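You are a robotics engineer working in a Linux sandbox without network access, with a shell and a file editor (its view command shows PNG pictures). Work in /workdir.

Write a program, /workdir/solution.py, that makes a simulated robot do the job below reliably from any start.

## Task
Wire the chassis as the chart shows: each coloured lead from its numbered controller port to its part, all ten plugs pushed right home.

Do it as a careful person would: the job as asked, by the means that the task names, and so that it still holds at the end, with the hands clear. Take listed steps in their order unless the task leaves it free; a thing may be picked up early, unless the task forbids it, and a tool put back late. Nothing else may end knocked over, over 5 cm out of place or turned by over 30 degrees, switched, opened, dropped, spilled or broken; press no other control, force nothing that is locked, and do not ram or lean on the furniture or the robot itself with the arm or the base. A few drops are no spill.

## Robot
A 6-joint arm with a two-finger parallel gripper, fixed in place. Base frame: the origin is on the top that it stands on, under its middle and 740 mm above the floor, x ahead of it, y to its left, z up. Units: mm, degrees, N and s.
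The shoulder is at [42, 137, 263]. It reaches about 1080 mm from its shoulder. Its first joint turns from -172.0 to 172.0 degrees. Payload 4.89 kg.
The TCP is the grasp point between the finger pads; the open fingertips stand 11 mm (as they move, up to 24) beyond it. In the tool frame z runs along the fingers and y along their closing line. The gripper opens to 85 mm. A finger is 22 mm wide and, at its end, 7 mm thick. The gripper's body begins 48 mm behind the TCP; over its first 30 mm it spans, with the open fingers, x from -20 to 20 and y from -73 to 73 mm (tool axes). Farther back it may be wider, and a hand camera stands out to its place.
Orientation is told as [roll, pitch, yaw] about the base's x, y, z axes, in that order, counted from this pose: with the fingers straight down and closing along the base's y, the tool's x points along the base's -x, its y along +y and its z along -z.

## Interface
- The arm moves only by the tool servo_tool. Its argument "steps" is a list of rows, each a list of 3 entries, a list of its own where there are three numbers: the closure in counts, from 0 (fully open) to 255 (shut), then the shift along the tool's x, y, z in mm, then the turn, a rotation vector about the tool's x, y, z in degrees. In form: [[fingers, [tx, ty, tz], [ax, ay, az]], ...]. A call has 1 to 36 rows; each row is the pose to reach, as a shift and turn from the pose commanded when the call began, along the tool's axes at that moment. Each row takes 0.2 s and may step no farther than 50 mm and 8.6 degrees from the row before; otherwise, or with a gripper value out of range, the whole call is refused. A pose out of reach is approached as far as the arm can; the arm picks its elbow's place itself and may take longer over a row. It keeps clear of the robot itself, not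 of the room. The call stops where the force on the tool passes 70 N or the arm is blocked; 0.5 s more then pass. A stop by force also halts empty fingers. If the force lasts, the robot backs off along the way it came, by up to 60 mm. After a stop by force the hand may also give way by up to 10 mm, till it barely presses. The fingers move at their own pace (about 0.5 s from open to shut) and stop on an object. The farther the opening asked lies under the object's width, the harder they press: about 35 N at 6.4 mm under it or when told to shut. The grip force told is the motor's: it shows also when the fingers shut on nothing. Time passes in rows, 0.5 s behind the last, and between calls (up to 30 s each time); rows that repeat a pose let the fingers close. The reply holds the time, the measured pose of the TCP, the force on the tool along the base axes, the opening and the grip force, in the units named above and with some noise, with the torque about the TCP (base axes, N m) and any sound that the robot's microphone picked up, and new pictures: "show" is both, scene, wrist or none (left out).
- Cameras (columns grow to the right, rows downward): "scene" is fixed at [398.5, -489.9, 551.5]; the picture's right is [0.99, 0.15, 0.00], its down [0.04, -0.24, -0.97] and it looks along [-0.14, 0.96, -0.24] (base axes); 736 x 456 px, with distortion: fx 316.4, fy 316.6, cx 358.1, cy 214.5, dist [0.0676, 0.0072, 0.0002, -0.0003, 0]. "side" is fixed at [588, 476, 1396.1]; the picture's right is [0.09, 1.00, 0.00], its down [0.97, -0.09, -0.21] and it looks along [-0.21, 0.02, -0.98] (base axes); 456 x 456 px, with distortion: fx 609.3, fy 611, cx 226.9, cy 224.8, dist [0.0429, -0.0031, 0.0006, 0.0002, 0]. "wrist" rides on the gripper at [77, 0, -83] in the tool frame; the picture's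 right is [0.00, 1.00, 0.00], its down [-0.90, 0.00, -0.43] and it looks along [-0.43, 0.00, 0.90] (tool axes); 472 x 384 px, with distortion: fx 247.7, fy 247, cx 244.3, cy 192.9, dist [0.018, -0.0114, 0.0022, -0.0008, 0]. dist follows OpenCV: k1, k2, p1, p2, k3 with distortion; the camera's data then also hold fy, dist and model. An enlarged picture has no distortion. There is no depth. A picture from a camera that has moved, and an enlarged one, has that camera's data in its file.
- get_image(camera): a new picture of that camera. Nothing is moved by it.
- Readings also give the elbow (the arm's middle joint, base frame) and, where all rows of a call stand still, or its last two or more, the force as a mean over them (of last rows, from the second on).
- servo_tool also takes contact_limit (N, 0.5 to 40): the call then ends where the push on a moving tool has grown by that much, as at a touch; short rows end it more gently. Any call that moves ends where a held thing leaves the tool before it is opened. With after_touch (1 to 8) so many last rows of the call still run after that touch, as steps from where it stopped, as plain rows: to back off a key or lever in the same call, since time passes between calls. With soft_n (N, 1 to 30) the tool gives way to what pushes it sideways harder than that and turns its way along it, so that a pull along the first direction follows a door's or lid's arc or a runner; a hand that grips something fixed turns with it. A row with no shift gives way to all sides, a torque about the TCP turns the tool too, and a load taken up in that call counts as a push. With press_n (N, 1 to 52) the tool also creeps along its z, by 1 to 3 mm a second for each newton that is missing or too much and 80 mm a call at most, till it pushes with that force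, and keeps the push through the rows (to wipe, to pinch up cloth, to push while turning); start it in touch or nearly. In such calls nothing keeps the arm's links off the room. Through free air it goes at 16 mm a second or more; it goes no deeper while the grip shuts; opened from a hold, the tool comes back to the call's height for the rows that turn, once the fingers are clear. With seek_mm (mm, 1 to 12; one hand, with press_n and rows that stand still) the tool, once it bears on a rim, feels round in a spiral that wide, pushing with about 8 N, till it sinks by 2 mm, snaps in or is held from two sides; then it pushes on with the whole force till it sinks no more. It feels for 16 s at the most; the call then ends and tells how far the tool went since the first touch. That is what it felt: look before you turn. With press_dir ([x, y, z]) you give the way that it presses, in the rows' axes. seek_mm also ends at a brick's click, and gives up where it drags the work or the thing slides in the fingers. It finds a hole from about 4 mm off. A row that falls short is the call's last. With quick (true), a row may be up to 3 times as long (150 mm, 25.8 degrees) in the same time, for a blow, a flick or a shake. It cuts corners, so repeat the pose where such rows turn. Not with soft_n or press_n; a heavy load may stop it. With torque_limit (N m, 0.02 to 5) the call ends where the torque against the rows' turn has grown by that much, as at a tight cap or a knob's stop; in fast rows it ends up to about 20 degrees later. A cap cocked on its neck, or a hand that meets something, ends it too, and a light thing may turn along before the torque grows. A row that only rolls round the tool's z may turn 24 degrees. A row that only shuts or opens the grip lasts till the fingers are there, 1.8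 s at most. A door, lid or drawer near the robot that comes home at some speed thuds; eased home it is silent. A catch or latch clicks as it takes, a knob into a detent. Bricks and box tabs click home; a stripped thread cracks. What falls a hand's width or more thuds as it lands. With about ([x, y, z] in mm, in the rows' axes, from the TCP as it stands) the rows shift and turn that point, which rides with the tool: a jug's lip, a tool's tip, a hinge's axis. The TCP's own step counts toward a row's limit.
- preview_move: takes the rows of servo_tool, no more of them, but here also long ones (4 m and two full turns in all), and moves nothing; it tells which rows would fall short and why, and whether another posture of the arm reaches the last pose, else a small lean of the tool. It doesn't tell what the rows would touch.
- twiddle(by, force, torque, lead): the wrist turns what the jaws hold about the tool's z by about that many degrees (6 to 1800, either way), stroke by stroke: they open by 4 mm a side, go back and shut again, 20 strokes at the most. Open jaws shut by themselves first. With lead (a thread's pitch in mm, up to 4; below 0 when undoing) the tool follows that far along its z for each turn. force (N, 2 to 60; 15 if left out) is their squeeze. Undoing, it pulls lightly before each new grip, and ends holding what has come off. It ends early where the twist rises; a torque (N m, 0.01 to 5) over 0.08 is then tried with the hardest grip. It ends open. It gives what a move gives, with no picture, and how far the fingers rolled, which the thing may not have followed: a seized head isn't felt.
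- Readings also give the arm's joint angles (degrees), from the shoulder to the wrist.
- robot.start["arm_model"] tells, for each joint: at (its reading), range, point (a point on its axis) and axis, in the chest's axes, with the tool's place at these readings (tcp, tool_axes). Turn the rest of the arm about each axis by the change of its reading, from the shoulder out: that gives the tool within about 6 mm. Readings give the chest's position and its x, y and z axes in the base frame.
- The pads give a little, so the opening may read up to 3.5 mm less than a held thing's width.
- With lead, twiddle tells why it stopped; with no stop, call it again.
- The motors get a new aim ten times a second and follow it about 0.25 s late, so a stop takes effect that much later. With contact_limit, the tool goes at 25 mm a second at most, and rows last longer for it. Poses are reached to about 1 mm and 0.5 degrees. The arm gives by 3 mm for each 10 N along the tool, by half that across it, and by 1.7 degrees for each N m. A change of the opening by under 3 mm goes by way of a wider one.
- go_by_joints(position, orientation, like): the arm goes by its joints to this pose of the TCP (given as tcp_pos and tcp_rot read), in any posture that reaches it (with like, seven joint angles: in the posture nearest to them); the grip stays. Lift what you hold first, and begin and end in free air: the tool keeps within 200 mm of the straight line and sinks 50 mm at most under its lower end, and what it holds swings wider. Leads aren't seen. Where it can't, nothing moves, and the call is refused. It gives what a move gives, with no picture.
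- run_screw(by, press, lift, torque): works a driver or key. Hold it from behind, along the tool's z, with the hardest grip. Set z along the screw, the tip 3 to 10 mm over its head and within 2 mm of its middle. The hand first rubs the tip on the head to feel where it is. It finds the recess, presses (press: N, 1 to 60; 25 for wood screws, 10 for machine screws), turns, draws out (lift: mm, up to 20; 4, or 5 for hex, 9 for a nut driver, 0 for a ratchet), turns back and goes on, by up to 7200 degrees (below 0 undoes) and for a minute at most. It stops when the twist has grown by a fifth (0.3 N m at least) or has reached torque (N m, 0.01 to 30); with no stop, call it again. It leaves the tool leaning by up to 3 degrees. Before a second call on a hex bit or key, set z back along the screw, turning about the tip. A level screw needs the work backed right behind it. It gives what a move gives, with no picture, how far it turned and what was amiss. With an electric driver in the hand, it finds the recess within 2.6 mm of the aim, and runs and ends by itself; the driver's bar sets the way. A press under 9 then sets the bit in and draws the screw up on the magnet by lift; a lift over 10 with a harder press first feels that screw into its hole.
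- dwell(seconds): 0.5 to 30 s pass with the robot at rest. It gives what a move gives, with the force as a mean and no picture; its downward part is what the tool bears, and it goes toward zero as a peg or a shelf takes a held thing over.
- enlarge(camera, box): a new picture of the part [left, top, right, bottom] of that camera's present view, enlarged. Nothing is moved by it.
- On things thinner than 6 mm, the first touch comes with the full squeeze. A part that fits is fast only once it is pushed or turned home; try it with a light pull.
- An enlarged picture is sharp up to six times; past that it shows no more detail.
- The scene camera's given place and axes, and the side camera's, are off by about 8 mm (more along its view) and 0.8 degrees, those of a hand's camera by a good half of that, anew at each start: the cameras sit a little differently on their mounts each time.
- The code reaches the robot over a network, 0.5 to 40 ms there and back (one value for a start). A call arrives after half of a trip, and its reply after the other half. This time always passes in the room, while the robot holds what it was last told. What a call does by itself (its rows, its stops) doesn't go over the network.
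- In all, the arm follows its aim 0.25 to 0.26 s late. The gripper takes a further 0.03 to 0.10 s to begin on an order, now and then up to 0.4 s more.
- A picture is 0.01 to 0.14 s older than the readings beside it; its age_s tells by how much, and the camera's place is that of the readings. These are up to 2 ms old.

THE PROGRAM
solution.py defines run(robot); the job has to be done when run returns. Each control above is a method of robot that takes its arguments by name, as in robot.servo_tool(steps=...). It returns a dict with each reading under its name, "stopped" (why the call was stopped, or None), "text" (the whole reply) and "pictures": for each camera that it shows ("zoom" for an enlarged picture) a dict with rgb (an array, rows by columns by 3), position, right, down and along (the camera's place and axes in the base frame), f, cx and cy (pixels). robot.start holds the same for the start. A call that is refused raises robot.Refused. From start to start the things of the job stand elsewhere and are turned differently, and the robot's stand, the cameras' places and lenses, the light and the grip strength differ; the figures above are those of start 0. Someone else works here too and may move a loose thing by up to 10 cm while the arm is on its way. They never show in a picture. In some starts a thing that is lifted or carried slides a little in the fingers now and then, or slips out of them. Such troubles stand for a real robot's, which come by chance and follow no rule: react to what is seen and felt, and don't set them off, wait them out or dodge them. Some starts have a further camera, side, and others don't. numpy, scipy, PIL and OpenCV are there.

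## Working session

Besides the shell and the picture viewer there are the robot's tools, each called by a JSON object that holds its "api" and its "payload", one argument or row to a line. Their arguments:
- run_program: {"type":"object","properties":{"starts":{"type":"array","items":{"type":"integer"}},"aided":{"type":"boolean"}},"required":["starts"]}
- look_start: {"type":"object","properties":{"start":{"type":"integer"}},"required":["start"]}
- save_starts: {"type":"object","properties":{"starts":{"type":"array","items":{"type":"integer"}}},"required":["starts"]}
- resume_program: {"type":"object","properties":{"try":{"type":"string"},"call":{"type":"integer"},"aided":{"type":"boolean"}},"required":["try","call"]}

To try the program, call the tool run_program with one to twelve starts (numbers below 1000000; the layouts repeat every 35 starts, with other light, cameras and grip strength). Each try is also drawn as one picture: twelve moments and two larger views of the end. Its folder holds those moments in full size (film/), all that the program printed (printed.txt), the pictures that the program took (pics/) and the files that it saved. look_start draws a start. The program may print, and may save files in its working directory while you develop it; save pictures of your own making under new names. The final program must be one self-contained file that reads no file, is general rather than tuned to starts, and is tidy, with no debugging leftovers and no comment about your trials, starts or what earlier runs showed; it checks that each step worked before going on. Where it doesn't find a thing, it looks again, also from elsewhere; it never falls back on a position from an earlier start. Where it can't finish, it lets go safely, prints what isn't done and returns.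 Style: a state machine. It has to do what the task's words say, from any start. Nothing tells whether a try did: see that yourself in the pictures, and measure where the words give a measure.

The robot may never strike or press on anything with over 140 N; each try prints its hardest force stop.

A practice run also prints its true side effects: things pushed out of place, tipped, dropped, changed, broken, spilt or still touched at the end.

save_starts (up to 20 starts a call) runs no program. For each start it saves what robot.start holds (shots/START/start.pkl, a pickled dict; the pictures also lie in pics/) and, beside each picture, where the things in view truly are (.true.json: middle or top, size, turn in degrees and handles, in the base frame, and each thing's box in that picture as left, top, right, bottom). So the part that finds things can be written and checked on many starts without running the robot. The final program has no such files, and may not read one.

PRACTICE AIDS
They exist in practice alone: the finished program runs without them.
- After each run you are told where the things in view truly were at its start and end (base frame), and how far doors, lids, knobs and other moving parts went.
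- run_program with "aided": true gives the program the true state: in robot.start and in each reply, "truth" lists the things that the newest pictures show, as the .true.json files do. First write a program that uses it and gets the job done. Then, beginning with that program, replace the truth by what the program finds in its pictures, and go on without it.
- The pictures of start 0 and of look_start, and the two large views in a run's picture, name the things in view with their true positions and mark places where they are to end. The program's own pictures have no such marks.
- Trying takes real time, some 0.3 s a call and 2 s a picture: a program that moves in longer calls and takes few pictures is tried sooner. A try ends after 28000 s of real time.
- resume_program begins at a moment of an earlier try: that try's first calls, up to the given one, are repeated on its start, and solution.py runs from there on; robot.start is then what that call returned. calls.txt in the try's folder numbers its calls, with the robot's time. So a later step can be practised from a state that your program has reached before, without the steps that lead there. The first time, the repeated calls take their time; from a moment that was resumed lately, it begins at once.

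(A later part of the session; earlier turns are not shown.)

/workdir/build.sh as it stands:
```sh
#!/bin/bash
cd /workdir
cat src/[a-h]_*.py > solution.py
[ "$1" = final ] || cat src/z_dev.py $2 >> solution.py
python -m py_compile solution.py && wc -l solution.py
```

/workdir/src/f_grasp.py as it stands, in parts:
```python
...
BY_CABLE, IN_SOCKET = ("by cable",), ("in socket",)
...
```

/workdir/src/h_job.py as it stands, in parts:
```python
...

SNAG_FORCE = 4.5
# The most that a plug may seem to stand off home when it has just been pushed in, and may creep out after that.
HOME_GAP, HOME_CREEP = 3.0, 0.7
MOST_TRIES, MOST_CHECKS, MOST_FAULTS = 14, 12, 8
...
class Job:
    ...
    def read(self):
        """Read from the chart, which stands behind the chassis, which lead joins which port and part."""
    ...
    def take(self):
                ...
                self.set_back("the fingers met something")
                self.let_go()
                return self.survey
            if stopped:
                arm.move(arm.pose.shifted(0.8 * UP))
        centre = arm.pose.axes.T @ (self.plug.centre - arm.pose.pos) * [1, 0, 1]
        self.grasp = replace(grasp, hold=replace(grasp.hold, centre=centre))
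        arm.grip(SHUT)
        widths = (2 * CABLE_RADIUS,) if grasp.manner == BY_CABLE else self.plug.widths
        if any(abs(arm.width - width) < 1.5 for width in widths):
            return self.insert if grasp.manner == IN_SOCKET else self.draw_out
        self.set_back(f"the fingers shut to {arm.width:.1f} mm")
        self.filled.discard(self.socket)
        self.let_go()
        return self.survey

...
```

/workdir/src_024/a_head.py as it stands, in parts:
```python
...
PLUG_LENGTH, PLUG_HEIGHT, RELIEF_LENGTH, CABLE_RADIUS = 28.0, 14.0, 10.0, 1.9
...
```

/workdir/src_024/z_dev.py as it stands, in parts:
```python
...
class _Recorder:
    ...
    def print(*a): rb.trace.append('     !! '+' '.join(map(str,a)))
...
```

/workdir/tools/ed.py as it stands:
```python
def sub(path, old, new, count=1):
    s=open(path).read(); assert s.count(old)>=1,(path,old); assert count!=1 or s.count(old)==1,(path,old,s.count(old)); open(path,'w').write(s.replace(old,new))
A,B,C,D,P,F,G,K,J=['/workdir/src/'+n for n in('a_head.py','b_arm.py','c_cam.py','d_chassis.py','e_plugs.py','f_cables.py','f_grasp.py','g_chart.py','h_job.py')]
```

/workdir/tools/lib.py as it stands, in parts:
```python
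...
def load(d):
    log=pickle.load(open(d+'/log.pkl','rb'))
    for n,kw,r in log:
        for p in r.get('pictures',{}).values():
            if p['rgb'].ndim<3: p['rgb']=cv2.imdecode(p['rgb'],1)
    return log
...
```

View /workdir/view/m.png

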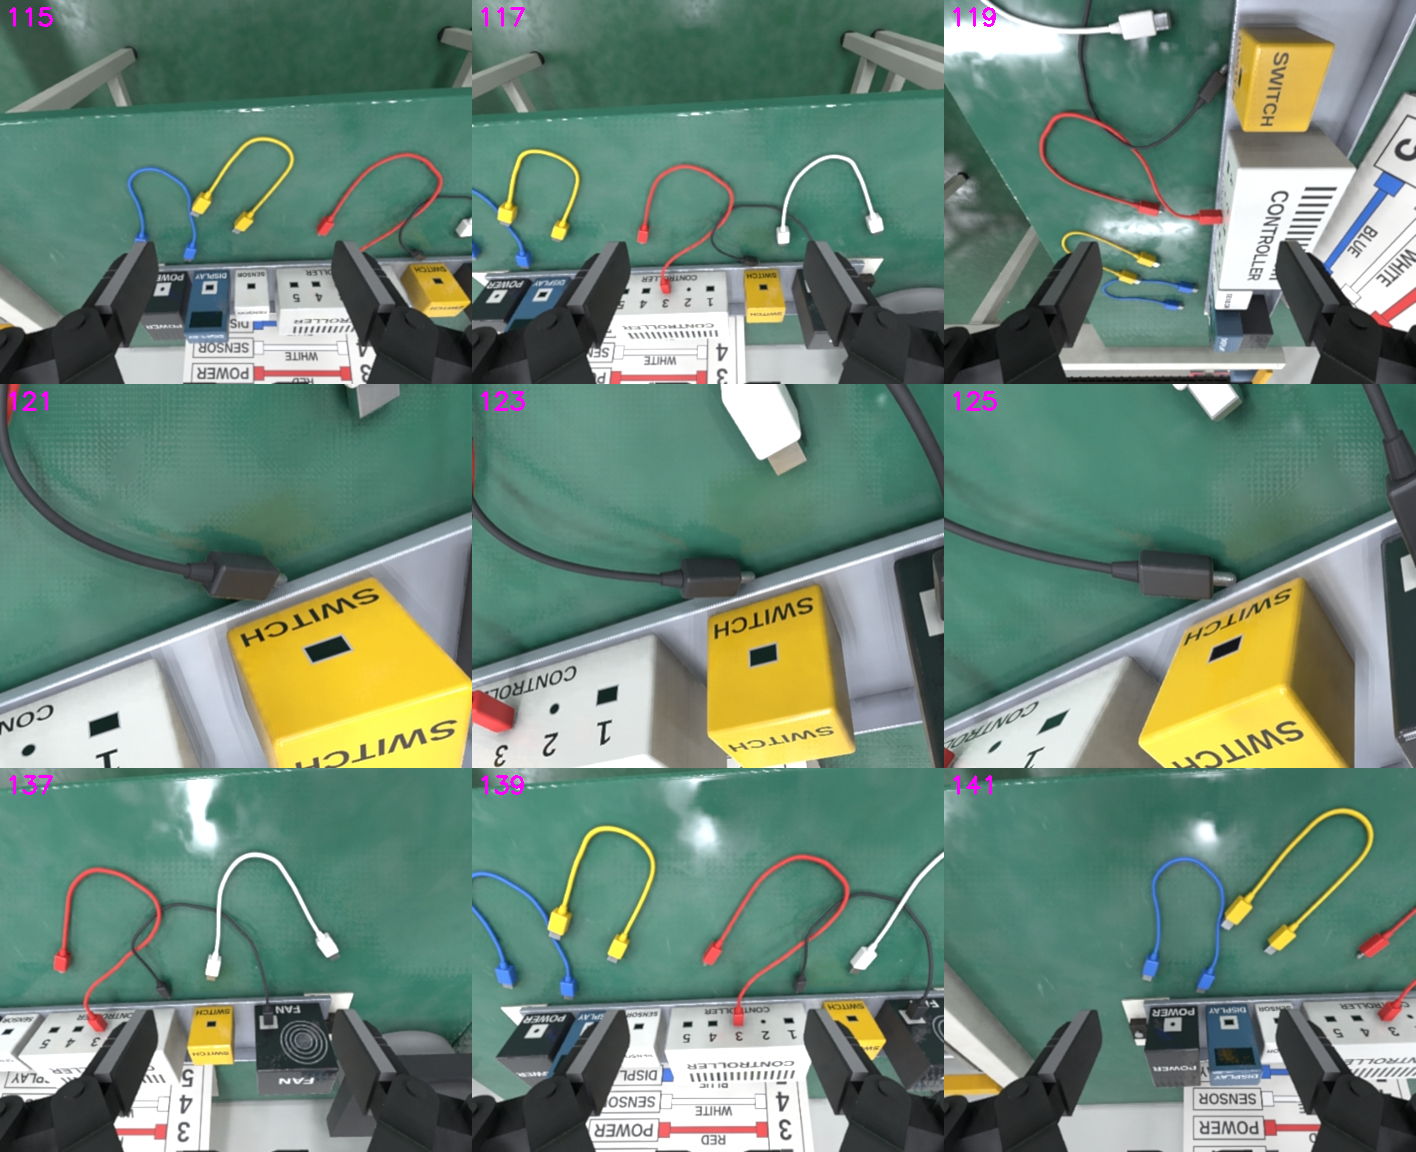

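```bash
cd /workdir; python - <<'E'
exec(open('tools/ed.py').read())
sub(J,"widths = (2 * CABLE_RADIUS,) if grasp.manner == BY_CABLE","widths = (SQUEEZED_CABLE,) if grasp.manner == BY_CABLE")
sub(J,"SNAG_FORCE = 4.5\n","SNAG_FORCE = 4.5\nSQUEEZED_CABLE = 3.0  # the opening that the fingers read on a cable\n")
import random
random.seed(5)
print([35*random.randrange(100,28000)+k for k in (15,1,17,18,28,10,12,2,9,20,23,31)])
print([35*random.randrange(100,28000)+k for k in (0,3,4,5,6,7,8,11,13,14,16,19)])
print([35*random.randrange(100,28000)+k for k in (21,22,24,25,26,27,29,30,32,33,34,15)])
E
./build.sh
```

```text
[717900, 296451, 854227, 414698, 915488, 795350, 968602, 852042, 751284, 611400, 36773, 967291]
[537495, 893413, 289104, 747780, 62971, 183372, 133323, 429881, 541463, 286279, 440176, 627114]
[120456, 661732, 289474, 18540, 842091, 252062, 471619, 324060, 212342, 881718, 450169, 186530]
1710 solution.py
```

{"api": "run_program", "payload": {
  "starts": [717900,296451,854227,414698,915488,795350,968602,852042,751284,611400,36773,967291],
  "aided": true
}}

```text
start 717900: the program ran to its end; ended at 1648 s after 882 calls; force stops 0; side effects: none; picture: runs/027_start717900/film.png
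truly, at the start (base frame, mm): yellow lead middle [363.0, 633.0, 6.0]; yellow plug middle [274.0, 651.0, 7.0], turned 56.0 degrees; yellow plug middle [311.0, 710.0, 7.0], turned 57.0 degrees; black lead middle [424.0, 414.0, 3.0]; black plug middle [312.0, 386.0, 7.0], turned 76.0 degrees; black plug middle [339.0, 493.0, 7.0], turned 76.0 degrees; red lead middle [399.0, 513.0, 5.0]; red plug middle [290.0, 426.0, 7.0], turned 93.0 degrees; red plug middle [282.0, 581.0, 8.0], turned 98.0 degrees; white lead middle [349.0, 280.0, 3.0]; white plug middle [261.0, 246.0, 7.0], turned 89.0 degrees; white plug middle [262.0, 316.0, 7.0], turned 90.0 degrees; blue lead middle [382.0, 859.0, 3.0]; blue plug middle [301.0, 793.0, 7.0], turned 107.0 degrees; blue plug middle [278.0, 870.0, 7.0], turned 107.0 degrees; wiring chart middle [-35.0, 555.0, 133.0], turned 84.0 degrees
truly, at the end (base frame, mm): yellow lead middle [280.0, 426.0, 43.0]; yellow plug middle [228.0, 338.0, 49.0], turned 91.0 degrees; yellow plug middle [228.0, 426.0, 48.0], turned 91.0 degrees; black lead middle [320.0, 359.0, 35.0]; black plug middle [229.0, 256.0, 48.0], turned 91.0 degrees; black plug middle [229.0, 462.0, 49.0], turned 89.0 degrees; red lead middle [326.0, 566.0, 25.0]; red plug middle [229.0, 497.0, 48.0], turned 89.0 degrees; red plug middle [306.0, 702.0, 7.0], turned 126.0 degrees; white lead middle [313.0, 587.0, 36.0]; white plug middle [228.0, 534.0, 48.0], turned 90.0 degrees; white plug middle [228.0, 640.0, 48.0], turned 89.0 degrees; blue lead middle [318.0, 638.0, 30.0]; blue plug middle [228.0, 570.0, 48.0], turned 91.0 degrees; blue plug middle [228.0, 710.0, 48.0], turned 87.0 degrees
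19 setbacks; ['     !! Not done: the plugs of POWER'] 2887 s

start 296451: the program ran to its end; ended at 728 s after 369 calls; force stops 0; side effects: none; picture: runs/027_start296451/film.png
truly, at the start (base frame, mm): yellow lead middle [408.0, 715.0, 3.0]; yellow plug middle [337.0, 664.0, 7.0], turned 111.0 degrees; yellow plug middle [313.0, 730.0, 7.0], turned 111.0 degrees; black lead middle [457.0, 310.0, 5.0]; black plug middle [345.0, 300.0, 7.0], turned 66.0 degrees; black plug middle [384.0, 402.0, 7.0], turned 68.0 degrees; red lead middle [377.0, 483.0, 3.0]; red plug middle [241.0, 433.0, 7.0], turned 72.0 degrees; red plug middle [292.0, 585.0, 7.0], turned 72.0 degrees; white lead middle [434.0, 220.0, 4.0]; white plug middle [344.0, 183.0, 7.0], turned 90.0 degrees; white plug middle [350.0, 245.0, 8.0], turned 99.0 degrees; blue lead middle [476.0, 796.0, 3.0]; blue plug middle [382.0, 751.0, 7.0], turned 93.0 degrees; blue plug middle [378.0, 831.0, 7.0], turned 93.0 degrees
truly, at the end (base frame, mm): yellow lead middle [308.0, 372.0, 33.0]; yellow plug middle [227.0, 338.0, 48.0], turned 91.0 degrees; yellow plug middle [227.0, 426.0, 49.0], turned 90.0 degrees; black lead middle [317.0, 364.0, 23.0]; black plug middle [229.0, 257.0, 48.0], turned 93.0 degrees; black plug middle [229.0, 462.0, 47.0], turned 90.0 degrees; red lead middle [314.0, 648.0, 23.0]; red plug middle [229.0, 498.0, 48.0], turned 91.0 degrees; red plug middle [228.0, 791.0, 49.0], turned 90.0 degrees; white lead middle [306.0, 588.0, 29.0]; white plug middle [227.0, 534.0, 49.0], turned 89.0 degrees; white plug middle [226.0, 641.0, 49.0], turned 90.0 degrees; blue lead middle [318.0, 641.0, 35.0]; blue plug middle [227.0, 570.0, 49.0], turned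 90.0 degrees; blue plug middle [227.0, 711.0, 49.0], turned 90.0 degrees
1 setbacks; ['     !! All ten plugs are home.'] 1198 s

start 854227: the program ran to its end; ended at 721 s after 365 calls; force stops 0; side effects: none; picture: runs/027_start854227/film.png
truly, at the start (base frame, mm): yellow lead middle [345.0, 730.0, 3.0]; yellow plug middle [290.0, 657.0, 7.0], turned 121.0 degrees; yellow plug middle [254.0, 716.0, 7.0], turned 121.0 degrees; black lead middle [350.0, 347.0, 4.0]; black plug middle [256.0, 283.0, 7.0], turned 97.0 degrees; black plug middle [243.0, 392.0, 7.0], turned 97.0 degrees; red lead middle [388.0, 540.0, 3.0]; red plug middle [301.0, 431.0, 7.0], turned 106.0 degrees; red plug middle [256.0, 585.0, 7.0], turned 106.0 degrees; white lead middle [435.0, 287.0, 3.0]; white plug middle [359.0, 230.0, 7.0], turned 105.0 degrees; white plug middle [341.0, 298.0, 7.0], turned 105.0 degrees; blue lead middle [381.0, 823.0, 3.0]; blue plug middle [283.0, 787.0, 7.0], turned 88.0 degrees; blue plug middle [286.0, 867.0, 7.0], turned 88.0 degrees; wiring chart middle [-33.0, 529.0, 133.0], turned 93.0 degrees
truly, at the end (base frame, mm): yellow lead middle [310.0, 382.0, 35.0]; yellow plug middle [228.0, 338.0, 49.0], turned 90.0 degrees; yellow plug middle [228.0, 426.0, 49.0], turned 90.0 degrees; black lead middle [319.0, 350.0, 40.0]; black plug middle [230.0, 256.0, 49.0], turned 90.0 degrees; black plug middle [230.0, 461.0, 48.0], turned 89.0 degrees; red lead middle [316.0, 642.0, 23.0]; red plug middle [230.0, 498.0, 48.0], turned 91.0 degrees; red plug middle [229.0, 791.0, 49.0], turned 90.0 degrees; white lead middle [310.0, 587.0, 31.0]; white plug middle [228.0, 533.0, 49.0], turned 89.0 degrees; white plug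 middle [228.0, 641.0, 48.0], turned 89.0 degrees; blue lead middle [319.0, 641.0, 35.0]; blue plug middle [228.0, 570.0, 49.0], turned 91.0 degrees; blue plug middle [228.0, 711.0, 49.0], turned 89.0 degrees
1 setbacks; ['     !! All ten plugs are home.'] 1089 s

start 414698: the program ran to its end; ended at 1324 s after 724 calls; force stops 0; side effects: none; picture: runs/027_start414698/film.png
truly, at the start (base frame, mm): yellow lead middle [441.0, 612.0, 3.0]; yellow plug middle [360.0, 569.0, 7.0], turned 96.0 degrees; yellow plug middle [352.0, 638.0, 7.0], turned 96.0 degrees; black lead middle [454.0, 389.0, 5.0]; black plug middle [350.0, 342.0, 7.0], turned 85.0 degrees; black plug middle [356.0, 452.0, 7.0], turned 86.0 degrees; red lead middle [399.0, 390.0, 3.0]; red plug middle [263.0, 362.0, 7.0], turned 67.0 degrees; red plug middle [327.0, 509.0, 7.0], turned 67.0 degrees; white lead middle [352.0, 205.0, 3.0]; white plug middle [268.0, 162.0, 7.0], turned 95.0 degrees; white plug middle [262.0, 232.0, 7.0], turned 95.0 degrees; blue lead middle [384.0, 858.0, 3.0]; blue plug middle [330.0, 769.0, 7.0], turned 126.0 degrees; blue plug middle [283.0, 834.0, 7.0], turned 126.0 degrees
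truly, at the end (base frame, mm): yellow lead middle [310.0, 382.0, 34.0]; yellow plug middle [228.0, 338.0, 48.0], turned 91.0 degrees; yellow plug middle [228.0, 426.0, 48.0], turned 90.0 degrees; black lead middle [304.0, 384.0, 25.0]; black plug middle [230.0, 257.0, 48.0], turned 92.0 degrees; black plug middle [229.0, 463.0, 48.0], turned 93.0 degrees; red lead middle [305.0, 620.0, 35.0]; red plug middle [230.0, 497.0, 47.0], turned 87.0 degrees; red plug middle [229.0, 790.0, 48.0], turned 87.0 degrees; white lead middle [328.0, 536.0, 32.0]; white plug middle [228.0, 534.0, 49.0], turned 89.0 degrees; white plug middle [356.0, 445.0, 9.0], turned -128.0 degrees; blue lead middle [317.0, 640.0, 28.0]; blue plug middle [228.0, 570.0, 48.0], turned 91.0 degrees; blue plug middle [227.0, 711.0, 48.0], turned 90.0 degrees
4 setbacks; ['     !! Not done: the plugs of SENSOR'] 1946 s

start 915488: the program ran to its end; ended at 776 s after 422 calls; force stops 0; side effects: none; picture: runs/027_start915488/film.png
truly, at the start (base frame, mm): yellow lead middle [417.0, 626.0, 3.0]; yellow plug middle [328.0, 648.0, 7.0], turned 54.0 degrees; yellow plug middle [369.0, 705.0, 7.0], turned 54.0 degrees; black lead middle [359.0, 280.0, 4.0]; black plug middle [257.0, 223.0, 7.0], turned 92.0 degrees; black plug middle [258.0, 329.0, 8.0], turned 95.0 degrees; red lead middle [392.0, 410.0, 5.0]; red plug middle [261.0, 376.0, 7.0], turned 70.0 degrees; red plug middle [312.0, 524.0, 7.0], turned 70.0 degrees; white lead middle [409.0, 185.0, 4.0]; white plug middle [316.0, 169.0, 7.0], turned 78.0 degrees; white plug middle [331.0, 237.0, 7.0], turned 77.0 degrees; blue lead middle [369.0, 759.0, 3.0]; blue plug middle [260.0, 742.0, 7.0], turned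 68.0 degrees; blue plug middle [290.0, 816.0, 7.0], turned 68.0 degrees; wiring chart middle [-43.0, 581.0, 133.0], turned 86.0 degrees
truly, at the end (base frame, mm): yellow lead middle [310.0, 382.0, 34.0]; yellow plug middle [228.0, 338.0, 49.0], turned 90.0 degrees; yellow plug middle [228.0, 426.0, 49.0], turned 90.0 degrees; black lead middle [305.0, 386.0, 32.0]; black plug middle [230.0, 257.0, 48.0], turned 92.0 degrees; black plug middle [229.0, 462.0, 49.0], turned 91.0 degrees; red lead middle [304.0, 620.0, 41.0]; red plug middle [230.0, 498.0, 49.0], turned 90.0 degrees; red plug middle [229.0, 790.0, 48.0], turned 88.0 degrees; white lead middle [312.0, 585.0, 34.0]; white plug middle [228.0, 534.0, 48.0], turned 90.0 degrees; white plug middle [228.0, 641.0, 48.0], turned 90.0 degrees; blue lead middle [317.0, 650.0, 33.0]; blue plug middle [228.0, 570.0, 49.0], turned 90.0 degrees; blue plug middle [228.0, 711.0, 49.0], turned 89.0 degrees
1 setbacks; ['     !! All ten plugs are home.'] 1228 s

start 795350: the program ran to its end; ended at 793 s after 407 calls; force stops 0; side effects: none; picture: runs/027_start795350/film.png
truly, at the start (base frame, mm): yellow lead middle [410.0, 622.0, 6.0]; yellow plug middle [320.0, 641.0, 7.0], turned 56.0 degrees; yellow plug middle [358.0, 699.0, 7.0], turned 56.0 degrees; black lead middle [407.0, 400.0, 3.0]; black plug middle [295.0, 371.0, 7.0], turned 76.0 degrees; black plug middle [321.0, 478.0, 7.0], turned 77.0 degrees; red lead middle [428.0, 530.0, 4.0]; red plug middle [335.0, 427.0, 7.0], turned 101.0 degrees; red plug middle [299.0, 584.0, 7.0], turned 103.0 degrees; white lead middle [397.0, 288.0, 3.0]; white plug middle [314.0, 243.0, 7.0], turned 96.0 degrees; white plug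 middle [306.0, 313.0, 7.0], turned 96.0 degrees; blue lead middle [454.0, 756.0, 3.0]; blue plug middle [350.0, 760.0, 7.0], turned 65.0 degrees; blue plug middle [383.0, 833.0, 7.0], turned 65.0 degrees
truly, at the end (base frame, mm): yellow lead middle [308.0, 372.0, 33.0]; yellow plug middle [227.0, 338.0, 48.0], turned 90.0 degrees; yellow plug middle [227.0, 425.0, 48.0], turned 88.0 degrees; black lead middle [316.0, 370.0, 31.0]; black plug middle [229.0, 256.0, 49.0], turned 91.0 degrees; black plug middle [229.0, 462.0, 49.0], turned 90.0 degrees; red lead middle [316.0, 644.0, 26.0]; red plug middle [228.0, 498.0, 48.0], turned 90.0 degrees; red plug middle [228.0, 791.0, 49.0], turned 90.0 degrees; white lead middle [310.0, 587.0, 33.0]; white plug middle [227.0, 534.0, 49.0], turned 90.0 degrees; white plug middle [226.0, 641.0, 48.0], turned 89.0 degrees; blue lead middle [318.0, 641.0, 35.0]; blue plug middle [227.0, 570.0, 49.0], turned 91.0 degrees; blue plug middle [226.0, 711.0, 49.0], turned 90.0 degrees
0 setbacks; ['     !! All ten plugs are home.'] 1273 s

start 968602: the program ran to its end; ended at 692 s after 346 calls; force stops 0; side effects: none; picture: runs/027_start968602/film.png
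truly, at the start (base frame, mm): yellow lead middle [450.0, 563.0, 3.0]; yellow plug middle [358.0, 573.0, 7.0], turned 61.0 degrees; yellow plug middle [392.0, 635.0, 7.0], turned 61.0 degrees; black lead middle [393.0, 341.0, 3.0]; black plug middle [305.0, 273.0, 7.0], turned 100.0 degrees; black plug middle [278.0, 380.0, 7.0], turned 95.0 degrees; red lead middle [390.0, 366.0, 4.0]; red plug middle [259.0, 321.0, 7.0], turned 73.0 degrees; red plug middle [302.0, 475.0, 7.0], turned 74.0 degrees; white lead middle [375.0, 220.0, 3.0]; white plug middle [299.0, 164.0, 7.0], turned 105.0 degrees; white plug middle [281.0, 232.0, 7.0], turned 105.0 degrees; blue lead middle [377.0, 831.0, 3.0]; blue plug middle [275.0, 813.0, 7.0], turned 78.0 degrees; blue plug middle [292.0, 891.0, 7.0], turned 78.0 degrees; wiring chart middle [-48.0, 466.0, 133.0], turned 86.0 degrees
truly, at the end (base frame, mm): yellow lead middle [311.0, 382.0, 36.0]; yellow plug middle [228.0, 338.0, 49.0], turned 90.0 degrees; yellow plug middle [228.0, 426.0, 49.0], turned 90.0 degrees; black lead middle [319.0, 359.0, 33.0]; black plug middle [230.0, 256.0, 49.0], turned 90.0 degrees; black plug middle [229.0, 462.0, 49.0], turned 90.0 degrees; red lead middle [316.0, 644.0, 23.0]; red plug middle [230.0, 498.0, 49.0], turned 91.0 degrees; red plug middle [229.0, 791.0, 49.0], turned 89.0 degrees; white lead middle [313.0, 587.0, 40.0]; white plug middle [228.0, 534.0, 49.0], turned 90.0 degrees; white plug middle [228.0, 641.0, 49.0], turned 90.0 degrees; blue lead middle [319.0, 641.0, 34.0]; blue plug middle [228.0, 570.0, 48.0], turned 91.0 degrees; blue plug middle [228.0, 711.0, 49.0], turned 89.0 degrees
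0 setbacks; ['     !! All ten plugs are home.'] 1036 s

start 852042: the program ran to its end; ended at 713 s after 360 calls; force stops 0; side effects: none; picture: runs/027_start852042/film.png
truly, at the start (base frame, mm): yellow lead middle [352.0, 677.0, 3.0]; yellow plug middle [269.0, 636.0, 7.0], turned 94.0 degrees; yellow plug middle [264.0, 706.0, 7.0], turned 94.0 degrees; black lead middle [380.0, 487.0, 3.0]; black plug middle [309.0, 398.0, 7.0], turned 111.0 degrees; black plug middle [263.0, 498.0, 7.0], turned 114.0 degrees; red lead middle [375.0, 501.0, 5.0]; red plug middle [256.0, 439.0, 7.0], turned 83.0 degrees; red plug middle [269.0, 598.0, 7.0], turned 78.0 degrees; white lead middle [406.0, 216.0, 3.0]; white plug middle [321.0, 175.0, 7.0], turned 94.0 degrees; white plug middle [316.0, 245.0, 7.0], turned 94.0 degrees; blue lead middle [449.0, 764.0, 3.0]; blue plug middle [345.0, 752.0, 7.0], turned 74.0 degrees; blue plug middle [368.0, 829.0, 7.0], turned 74.0 degrees; wiring chart middle [-64.0, 473.0, 133.0], turned 88.0 degrees
truly, at the end (base frame, mm): yellow lead middle [310.0, 382.0, 34.0]; yellow plug middle [228.0, 338.0, 49.0], turned 90.0 degrees; yellow plug middle [228.0, 426.0, 49.0], turned 90.0 degrees; black lead middle [319.0, 359.0, 30.0]; black plug middle [230.0, 256.0, 48.0], turned 91.0 degrees; black plug middle [230.0, 462.0, 48.0], turned 89.0 degrees; red lead middle [318.0, 644.0, 27.0]; red plug middle [230.0, 498.0, 48.0], turned 90.0 degrees; red plug middle [229.0, 791.0, 49.0], turned 89.0 degrees; white lead middle [311.0, 587.0, 32.0]; white plug middle [228.0, 533.0, 48.0], turned 89.0 degrees; white plug middle [228.0, 641.0, 49.0], turned 90.0 degrees; blue lead middle [319.0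, 640.0, 35.0]; blue plug middle [228.0, 570.0, 49.0], turned 90.0 degrees; blue plug middle [228.0, 711.0, 49.0], turned 89.0 degrees
0 setbacks; ['     !! All ten plugs are home.'] 1082 s

start 751284: the program ran to its end; ended at 687 s after 350 calls; force stops 0; side effects: none; picture: runs/027_start751284/film.png
truly, at the start (base frame, mm): yellow lead middle [354.0, 736.0, 3.0]; yellow plug middle [293.0, 667.0, 7.0], turned 116.0 degrees; yellow plug middle [262.0, 730.0, 7.0], turned 116.0 degrees; black lead middle [373.0, 427.0, 3.0]; black plug middle [263.0, 391.0, 7.0], turned 81.0 degrees; black plug middle [281.0, 499.0, 7.0], turned 80.0 degrees; red lead middle [382.0, 559.0, 4.0]; red plug middle [289.0, 444.0, 7.0], turned 110.0 degrees; red plug middle [260.0, 606.0, 7.0], turned 109.0 degrees; white lead middle [356.0, 163.0, 3.0]; white plug middle [265.0, 141.0, 7.0], turned 82.0 degrees; white plug middle [274.0, 210.0, 7.0], turned 82.0 degrees; blue lead middle [389.0, 834.0, 3.0]; blue plug middle [288.0, 812.0, 7.0], turned 80.0 degrees; blue plug middle [302.0, 891.0, 7.0], turned 80.0 degrees; wiring chart middle [-18.0, 528.0, 133.0], turned 88.0 degrees
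truly, at the end (base frame, mm): yellow lead middle [310.0, 382.0, 34.0]; yellow plug middle [228.0, 338.0, 49.0], turned 90.0 degrees; yellow plug middle [228.0, 426.0, 49.0], turned 90.0 degrees; black lead middle [320.0, 358.0, 30.0]; black plug middle [230.0, 256.0, 49.0], turned 91.0 degrees; black plug middle [230.0, 462.0, 48.0], turned 89.0 degrees; red lead middle [318.0, 644.0, 27.0]; red plug middle [230.0, 498.0, 49.0], turned 90.0 degrees; red plug middle [229.0, 791.0, 49.0], turned 90.0 degrees; white lead middle [312.0, 587.0, 37.0]; white plug middle [228.0, 534.0, 48.0], turned 89.0 degrees; white plug middle [228.0, 641.0, 48.0], turned 90.0 degrees; blue lead middle [319.0, 641.0, 37.0]; blue plug middle [228.0, 570.0, 49.0], turned 90.0 degrees; blue plug middle [228.0, 711.0, 49.0], turned 90.0 degrees
0 setbacks; ['     !! All ten plugs are home.'] 1023 s

start 611400: the program ran to its end; ended at 729 s after 375 calls; force stops 0; side effects: none; picture: runs/027_start611400/film.png
truly, at the start (base frame, mm): yellow lead middle [427.0, 713.0, 3.0]; yellow plug middle [376.0, 637.0, 7.0], turned 124.0 degrees; yellow plug middle [337.0, 694.0, 7.0], turned 124.0 degrees; black lead middle [441.0, 412.0, 4.0]; black plug middle [326.0, 392.0, 7.0], turned 72.0 degrees; black plug middle [360.0, 496.0, 7.0], turned 71.0 degrees; red lead middle [403.0, 536.0, 3.0]; red plug middle [296.0, 448.0, 7.0], turned 94.0 degrees; red plug middle [284.0, 608.0, 7.0], turned 94.0 degrees; white lead middle [398.0, 166.0, 3.0]; white plug middle [306.0, 143.0, 7.0], turned 82.0 degrees; white plug middle [315.0, 212.0, 7.0], turned 82.0 degrees; blue lead middle [374.0, 857.0, 3.0]; blue plug middle [318.0, 770.0, 7.0], turned 125.0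 degrees; blue plug middle [272.0, 835.0, 7.0], turned 125.0 degrees; wiring chart middle [-47.0, 468.0, 133.0], turned 86.0 degrees
truly, at the end (base frame, mm): yellow lead middle [310.0, 382.0, 35.0]; yellow plug middle [227.0, 338.0, 49.0], turned 90.0 degrees; yellow plug middle [227.0, 426.0, 49.0], turned 90.0 degrees; black lead middle [318.0, 360.0, 32.0]; black plug middle [229.0, 256.0, 48.0], turned 91.0 degrees; black plug middle [229.0, 462.0, 49.0], turned 90.0 degrees; red lead middle [315.0, 639.0, 22.0]; red plug middle [228.0, 498.0, 48.0], turned 90.0 degrees; red plug middle [229.0, 790.0, 48.0], turned 88.0 degrees; white lead middle [312.0, 586.0, 37.0]; white plug middle [227.0, 534.0, 49.0], turned 89.0 degrees; white plug middle [227.0, 641.0, 48.0], turned 89.0 degrees; blue lead middle [319.0, 640.0, 38.0]; blue plug middle [227.0, 570.0, 49.0], turned 90.0 degrees; blue plug middle [227.0, 711.0, 49.0], turned 90.0 degrees
0 setbacks; ['     !! All ten plugs are home.'] 1138 s

start 36773: the program ran to its end; ended at 728 s after 381 calls; force stops 0; side effects: none; picture: runs/027_start36773/film.png
truly, at the start (base frame, mm): yellow lead middle [409.0, 700.0, 3.0]; yellow plug middle [324.0, 665.0, 7.0], turned 90.0 degrees; yellow plug middle [323.0, 735.0, 7.0], turned 90.0 degrees; black lead middle [412.0, 417.0, 4.0]; black plug middle [312.0, 359.0, 7.0], turned 90.0 degrees; black plug middle [308.0, 470.0, 7.0], turned 92.0 degrees; red lead middle [378.0, 529.0, 3.0]; red plug middle [281.0, 431.0, 7.0], turned 98.0 degrees; red plug middle [252.0, 589.0, 7.0], turned 100.0 degrees; white lead middle [399.0, 179.0, 3.0]; white plug middle [319.0, 128.0, 7.0], turned 101.0 degrees; white plug middle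 [306.0, 197.0, 7.0], turned 101.0 degrees; blue lead middle [389.0, 804.0, 3.0]; blue plug middle [289.0, 775.0, 7.0], turned 83.0 degrees; blue plug middle [298.0, 855.0, 7.0], turned 83.0 degrees; wiring chart middle [-74.0, 615.0, 133.0], turned 89.0 degrees
truly, at the end (base frame, mm): yellow lead middle [310.0, 382.0, 34.0]; yellow plug middle [228.0, 338.0, 49.0], turned 90.0 degrees; yellow plug middle [228.0, 426.0, 49.0], turned 90.0 degrees; black lead middle [319.0, 358.0, 30.0]; black plug middle [229.0, 256.0, 48.0], turned 90.0 degrees; black plug middle [230.0, 462.0, 49.0], turned 89.0 degrees; red lead middle [314.0, 641.0, 23.0]; red plug middle [229.0, 498.0, 48.0], turned 90.0 degrees; red plug middle [229.0, 791.0, 49.0], turned 91.0 degrees; white lead middle [312.0, 587.0, 37.0]; white plug middle [228.0, 534.0, 49.0], turned 89.0 degrees; white plug middle [228.0, 641.0, 48.0], turned 90.0 degrees; blue lead middle [319.0, 640.0, 38.0]; blue plug middle [228.0, 570.0, 49.0], turned 90.0 degrees; blue plug middle [228.0, 711.0, 49.0], turned 90.0 degrees
0 setbacks; ['     !! All ten plugs are home.'] 1105 s

start 967291: the program ran to its end; ended at 727 s after 360 calls; force stops 0; side effects: none; picture: runs/027_start967291/film.png
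truly, at the start (base frame, mm): yellow lead middle [388.0, 687.0, 3.0]; yellow plug middle [301.0, 655.0, 7.0], turned 88.0 degrees; yellow plug middle [304.0, 725.0, 7.0], turned 88.0 degrees; black lead middle [439.0, 432.0, 5.0]; black plug middle [345.0, 372.0, 7.0], turned 94.0 degrees; black plug middle [329.0, 471.0, 7.0], turned 96.0 degrees; red lead middle [380.0, 427.0, 3.0]; red plug middle [269.0, 343.0, 7.0], turned 94.0 degrees; red plug middle [263.0, 502.0, 7.0], turned 91.0 degrees; white lead middle [420.0, 172.0, 3.0]; white plug middle [326.0, 181.0, 7.0], turned 63.0 degrees; white plug middle [359.0, 244.0, 7.0], turned 63.0 degrees; blue lead middle [472.0, 769.0, 3.0]; blue plug middle [368.0, 767.0, 7.0], turned 68.0 degrees; blue plug middle [397.0, 842.0, 7.0], turned 68.0 degrees
truly, at the end (base frame, mm): yellow lead middle [310.0, 382.0, 33.0]; yellow plug middle [228.0, 338.0, 48.0], turned 90.0 degrees; yellow plug middle [227.0, 426.0, 48.0], turned 90.0 degrees; black lead middle [319.0, 359.0, 30.0]; black plug middle [229.0, 256.0, 49.0], turned 91.0 degrees; black plug middle [230.0, 462.0, 48.0], turned 90.0 degrees; red lead middle [318.0, 644.0, 27.0]; red plug middle [230.0, 498.0, 49.0], turned 90.0 degrees; red plug middle [229.0, 791.0, 49.0], turned 89.0 degrees; white lead middle [311.0, 587.0, 33.0]; white plug middle [228.0, 534.0, 49.0], turned 90.0 degrees; white plug middle [228.0, 641.0, 49.0], turned 90.0 degrees; blue lead middle [319.0, 640.0, 35.0]; blue plug middle [228.0, 570.0, 49.0], turned 90.0 degrees; blue plug middle [228.0, 711.0, 49.0], turned 90.0 degrees
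1 setbacks; ['     !! All ten plugs are home.'] 1090 s
```

```bash
cd /workdir; grep -l LEANT runs/027_*/trace.txt; tools/t 027_start717900 027_start414698 | cut -c1-230
```

```text
027_start717900: 3 SWITCH 
  t168 #84 1 yellow [437 502 8] y-121 p-2 r0| (8, 4.8, -36, 0) esc=72 take w=16.5 IN(no snap) g1=2.2 !! it is not right home reseat take w=16.8 IN
  5 DISPLAY 
  t387 #195 POWER red [296 534 10] y-46 p-7 r-24| (15, 1.8, -24, 0) esc=24 take w=13.7 !! its lead caught on something carry [211 23: F [327 743 92]] put_down
  t447 #223 POWER red [339 694 6] y-12 p0 r0| (15, 1.8, 0, 14) esc=38 take w=14.0 !! its lead caught on something carry [240 11: F [317 755 97]] put_down
  t498 #252 POWER red [331 696 7 ] y2 p-0 r-0| (15, 1.8, 0, 28) esc=38 take w=14.0 !! its lead caught on something carry [270 10: F [317 758 97]] put_down
  SENSOR 
  t642 #315 4 white [415 452 9] y105 p-0 r98| flip=1 take w=17.4 IN(no snap) g4=3.6 !! it is not right home reseat take w=17.2 IN
  FAN 2 
  t850 #422 POWER red [350 706 6] y-5 p-0 r0| (15, 1.8, 12, 0) esc=24 take w=14.1 !! its lead caught on something carry [438 10: F [312 761 97]] put_down
  t896 #450 POWER red [336 712 7 ] y-0 p-0 r0| (8, 1.8, 12, 0) esc=24 take w=14.2 !! its lead caught on something carry [466 11: F [308 761 98]] put_down
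  t945 #478 POWER red [320 699 7 ] y15 p-0 r0| (35, 1.8, 0, 28) esc=38 take w=14.1 !! its lead caught on something carry [496 9: F [307 764 97]] put_down [498 3: F [348 759 97]]
  t1000 #508 POWER red [332 717 7 ] y7 p-1 r0| esc=12 take w=14.0 !! its lead caught on something carry [522 11: F [296 770 97]] put_down
  t1046 #534 POWER red [331 721 6] y6 p0 r0| (8, 1.8, 0, 0) esc=12 take w=13.9 !! its lead caught on something carry [547 10: F [288 771 96]] put_down
  t1092 #559 POWER red [378 700 6] y1 p-0 r0| (15, 1.8, -12, 0) esc=12 take w=14.0 !! its lead caught on something carry [575 14: F [293 773 94]] put_down
  t1143 #587 POWER red [340 703 7] y16 p-0 r0| (25, 1.8, 12, 0) esc=38 take w=14.5 !! its lead caught on something carry [603 10: F [323 765 96]] put_down
  t1193 #615 POWER red [308 709 6] y24 p-0 r-0| (25, 1.8, 0, 0) esc=38 take w=14.1 !! its lead caught on something carry [629 11: F [294 772 95]] put_down
  t1243 #641 POWER red [350 725 6] y-2 p-0 r0| (15, 1.8, 0, -14) take w=14.3 !! its lead caught on something carry [658 12: F [289 774 96 ]] put_down
  t1294 #670 POWER red [317 693 6] y35 p0 r-0| (15, 1.8, 22, 22) esc=38 take w=13.9 !! its lead caught on something carry [688 11: F [290 772 96]] put_down [693 3: the held thing left the tool [347 763 43]]
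  t1352 #703 POWER red [304 702 7 ] y36 p-1 r-0| (25, 4.8, 12, 0) esc=38 take w=14.1 !! its lead caught on something carry [719 12: F [287 778 98]] put_down [724 2: the held thing left the tool [350 772 41]]
  t1402 ->check gPOWER=None check !! it is not right home reseat take w=17.3 IN(no snap)
  t1472 ->check gPOWER=None check !! it is not right home reseat take w=14.1 IN(no snap)
  t1537 ->check gPOWER=None check !! it is not right home reseat take w=17.3 IN(no snap)
  t1608 ->check gPOWER=None check finish !! Not done: the plugs of POWER
027_start414698: 3 FAN 2 SWITCH 1 5 DISPLAY POWER 4 
  t606 #307 SENSOR white [346 423 8] y95 p0 r97| flip=1 (15, 1.8, 12, 0) free=0 esc=38 take w=14 [316 3: F [345 442 30]] [319 4: F [345 432 29]]
  t649 #331 SENSOR white [378 434 9] y112 p3 r93| flip=1 take w=13.8 tip_over
  t693 #354 SENSOR white [370 434 8] y107 p0 r94| flip=1 (8, 1.8, 0, 0) esc=12 take w=13.9 tip_over
  t736 #380 SENSOR white [362 441 8] y105 p0 r95| ('by cable',) free=0 esc=75 take w=2.6 !! it caught on something draw_out [393 3: F [325 533 70]]
  t768 #403 SENSOR white [362 441 8] y107 p2 r92| flip=1 (15, 1.8, -12, 0) esc=12 take w=14.0 tip_over
  t815 #430 SENSOR white [354 446 8] y102 p0 r95| flip=1 (-25, 4.8, 0, 0) free=0 esc=38 take w=13.7
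  t852 #452 SENSOR white [378 431 8] y110 p0 r94| flip=1 (25, 1.8, 0, 0) take w=14.3 tip_over
  t893 #475 SENSOR white [358 434 8] y104 p2 r95| ('by cable',) free=0 esc=75 take w=2.7 !! it caught on something draw_out [488 3: F [334 529 73]]
  t928 #498 SENSOR white [357 434 8] y102 p-0 r92| flip=1 (25, 1.8, 12, 0) esc=12 take w=13.8 tip_over
  t977 #526 SENSOR white [342 449 8] y98 p0 r95| flip=1 (15, 1.8, 0, -14) free=0 esc=38 take w=14.1
  t1019 #551 SENSOR white [375 439 8] y111 p0 r94| flip=1 (15, 1.8, 0, 14) take w=13.9 tip_over
  t1063 #578 SENSOR white [357 438 8] y105 p-0 r93| ('by cable',) free=0 esc=75 take w=2.8 !! it caught on something draw_out [591 3: F [320 527 71]]
  t1097 #601 SENSOR white [356 439 8] y103 p0 r94| flip=1 (15, 4.8, 0, 0) esc=12 take w=14.1 tip_over
  t1147 #627 SENSOR white [353 444 8] y102 p0 r94| flip=1 (8, 4.8, 0, 0) esc=12 take w=13.9 tip_over
  t1182 ->check gSENSOR=None check !! it is not right home reseat take w=17.1 IN(no snap)
  t1272 ->check gSENSOR=None check finish !! Not done: the plugs of SENSOR
```

```bash
cd /workdir; python - <<'E'
import pickle,cv2,numpy as np,re
d='runs/027_start414698'
L=pickle.load(open(d+'/log.pkl','rb'))
tr=open(d+'/trace.txt').read().split('\n')
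for i,l in enumerate(tr):
    if 'tip_over->' in l:
        k=int(l.split()[0]); k2=int(tr[i+1].split()[0])
        print(l[:120])
        if k<480:
          for j in range(k,k2):
            n,kw,r=L[j]; T=[t for t in r.get('truth',[]) if t['name']=='white plug' and t['centre'][0]>260]
            print('   ',j,r.get('tcp_pos'),r.get('tcp_rot'),r.get('grip_width'),r.get('force'),[(t['centre'],t['yaw'],t.get('tilt')) for t in T])
E
python tools/insp.py 027_start414698:307 027_start414698:331 027_start414698:354 2>&1 | tail -3
```

```text
 342 t=683 tip_over->survey cpu=0
    342 [388.4, 447.1, 43.0] [45.9, 10.5, 123.1] 13.8 [-0.2, -0.2, -0.6] [([379.0, 432.0, 29.0], -162.0, 88)]
    343 [388.8, 447.3, 31.7] [45.8, 10.5, 123.1] 13.8 [-0.4, 0.1, 0.5] [([380.0, 432.0, 17.0], -162.0, 88)]
    344 [389.0, 447.2, 31.8] [46.1, 10.8, 123.5] 19.3 [-1.1, 0.6, -0.4] [([371.0, 433.0, 9.0], -78.0, 90)]
    345 [408.4, 455.6, 35.2] [46.1, 10.8, 123.5] 19.3 [0.1, 0.6, 0.2] [([371.0, 433.0, 9.0], -78.0, 90)]
    346 [408.5, 456.1, 35.6] [46.1, 10.8, 123.5] 25.2 [-0.6, -0.2, -0.7] [([371.0, 433.0, 9.0], -78.0, 90)]
    347 [421.2, 468.3, 105.1] [46.1, 10.8, 123.5] 25.2 [0.4, 0.5, 0.2] [([371.0, 433.0, 9.0], -78.0, 90)]
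 368 t=728 tip_over->survey cpu=0
    368 [373.9, 438.5, 43.3] [-25.0, 7.5, 104.1] 13.9 [-0.1, -0.3, -0.4] [([383.0, 434.0, 27.0], 18.0, 90)]
    369 [374.0, 437.4, 31.2] [-25.5, 7.4, 104.1] 13.9 [0.8, 0.5, 0.0] [([383.0, 433.0, 15.0], 18.0, 90)]
    370 [374.0, 437.4, 31.2] [-25.5, 7.4, 104.1] 19.0 [0.9, -0.5, 0.8] [([384.0, 438.0, 9.0], 36.0, 90)]
    371 [352.9, 431.4, 34.8] [-25.5, 7.4, 104.1] 19.0 [1.0, -0.4, 0.5] [([363.0, 439.0, 9.0], -143.0, 90)]
    372 [353.0, 431.4, 34.7] [-25.5, 7.4, 104.1] 24.0 [-0.4, -0.1, 0.0] [([363.0, 439.0, 9.0], -111.0, 90)]
    373 [343.6, 431.3, 104.1] [-25.5, 7.4, 104.1] 24.0 [-0.3, 0.3, 0.0] [([363.0, 439.0, 9.0], -111.0, 90)]
 418 t=806 tip_over->survey cpu=0
    418 [384.3, 452.9, 43.8] [45.8, 10.5, 117.0] 14.0 [0.1, 0.0, -0.4] [([374.0, 441.0, 30.0], -167.0, 89)]
    419 [385.7, 452.8, 30.1] [45.7, 10.5, 117.0] 14.0 [1.3, 0.2, -0.3] [([375.0, 440.0, 16.0], -167.0, 89)]
    420 [385.7, 452.9, 30.0] [46.2, 10.5, 117.1] 20.1 [0.0, -0.3, 0.1] [([356.0, 444.0, 9.0], -121.0, 90)]
    421 [406.2, 459.1, 34.5] [46.3, 10.5, 117.1] 20.1 [-0.2, -0.1, 1.1] [([356.0, 444.0, 9.0], -121.0, 90)]
    422 [406.3, 459.1, 34.7] [46.2, 10.5, 117.1] 25.9 [-0.1, 0.1, 0.7] [([356.0, 444.0, 9.0], -121.0, 90)]
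    423 [421.6, 470.2, 104.8] [46.2, 10.5, 117.1] 25.9 [0.0, 0.2, -0.3] [([356.0, 444.0, 9.0], -121.0, 90)]
 463 t=884 tip_over->survey cpu=0
    463 [367.1, 438.4, 44.3] [-27.3, 22.2, 99.2] 14.2 [-0.7, 0.3, 0.3] [([380.0, 428.0, 27.0], 21.0, 89)]
    464 [367.3, 440.2, 32.2] [-27.1, 22.6, 99.3] 14.2 [-0.3, 0.1, -0.9] [([380.0, 430.0, 15.0], 21.0, 90)]
    465 [367.3, 440.2, 32.2] [-27.1, 22.6, 99.3] 20.0 [0.3, -0.2, -0.4] [([379.0, 434.0, 9.0], -69.0, 90)]
    466 [346.0, 433.0, 35.5] [-27.2, 22.6, 99.3] 20.0 [0.0, -0.6, 1.0] [([359.0, 432.0, 9.0], -131.0, 90)]
    467 [346.1, 433.0, 35.4] [-27.1, 22.6, 99.3] 26.2 [0.5, -0.5, 0.2] [([359.0, 432.0, 9.0], -134.0, 90)]
    468 [334.1, 438.8, 105.1] [-27.1, 22.6, 99.3] 26.2 [0.4, -0.7, -0.1] [([359.0, 432.0, 9.0], -117.0, 90)]
 514 t=968 tip_over->survey cpu=0
 566 t=1055 tip_over->survey cpu=0
 615 t=1137 tip_over->survey cpu=0
 639 t=1182 tip_over->survey cpu=0
027_start414698:307 white [347. 423.   9.] 95 0 97 ((15, 1.8, 12, 0), False, array([38., -3.,  0.]), 23) 1.0 3.2s
027_start414698:331 white [379. 435.   9.] 112 3 93 ((15, 1.8, 0, 0), True, array([0., 0., 0.]), 22) 0.7 2.8s
027_start414698:354 white [370. 435.   9.] 107 0 94 ((15, 1.8, 0, 0), True, array([12.,  2.,  0.]), 22) 0.8 3.1s
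```

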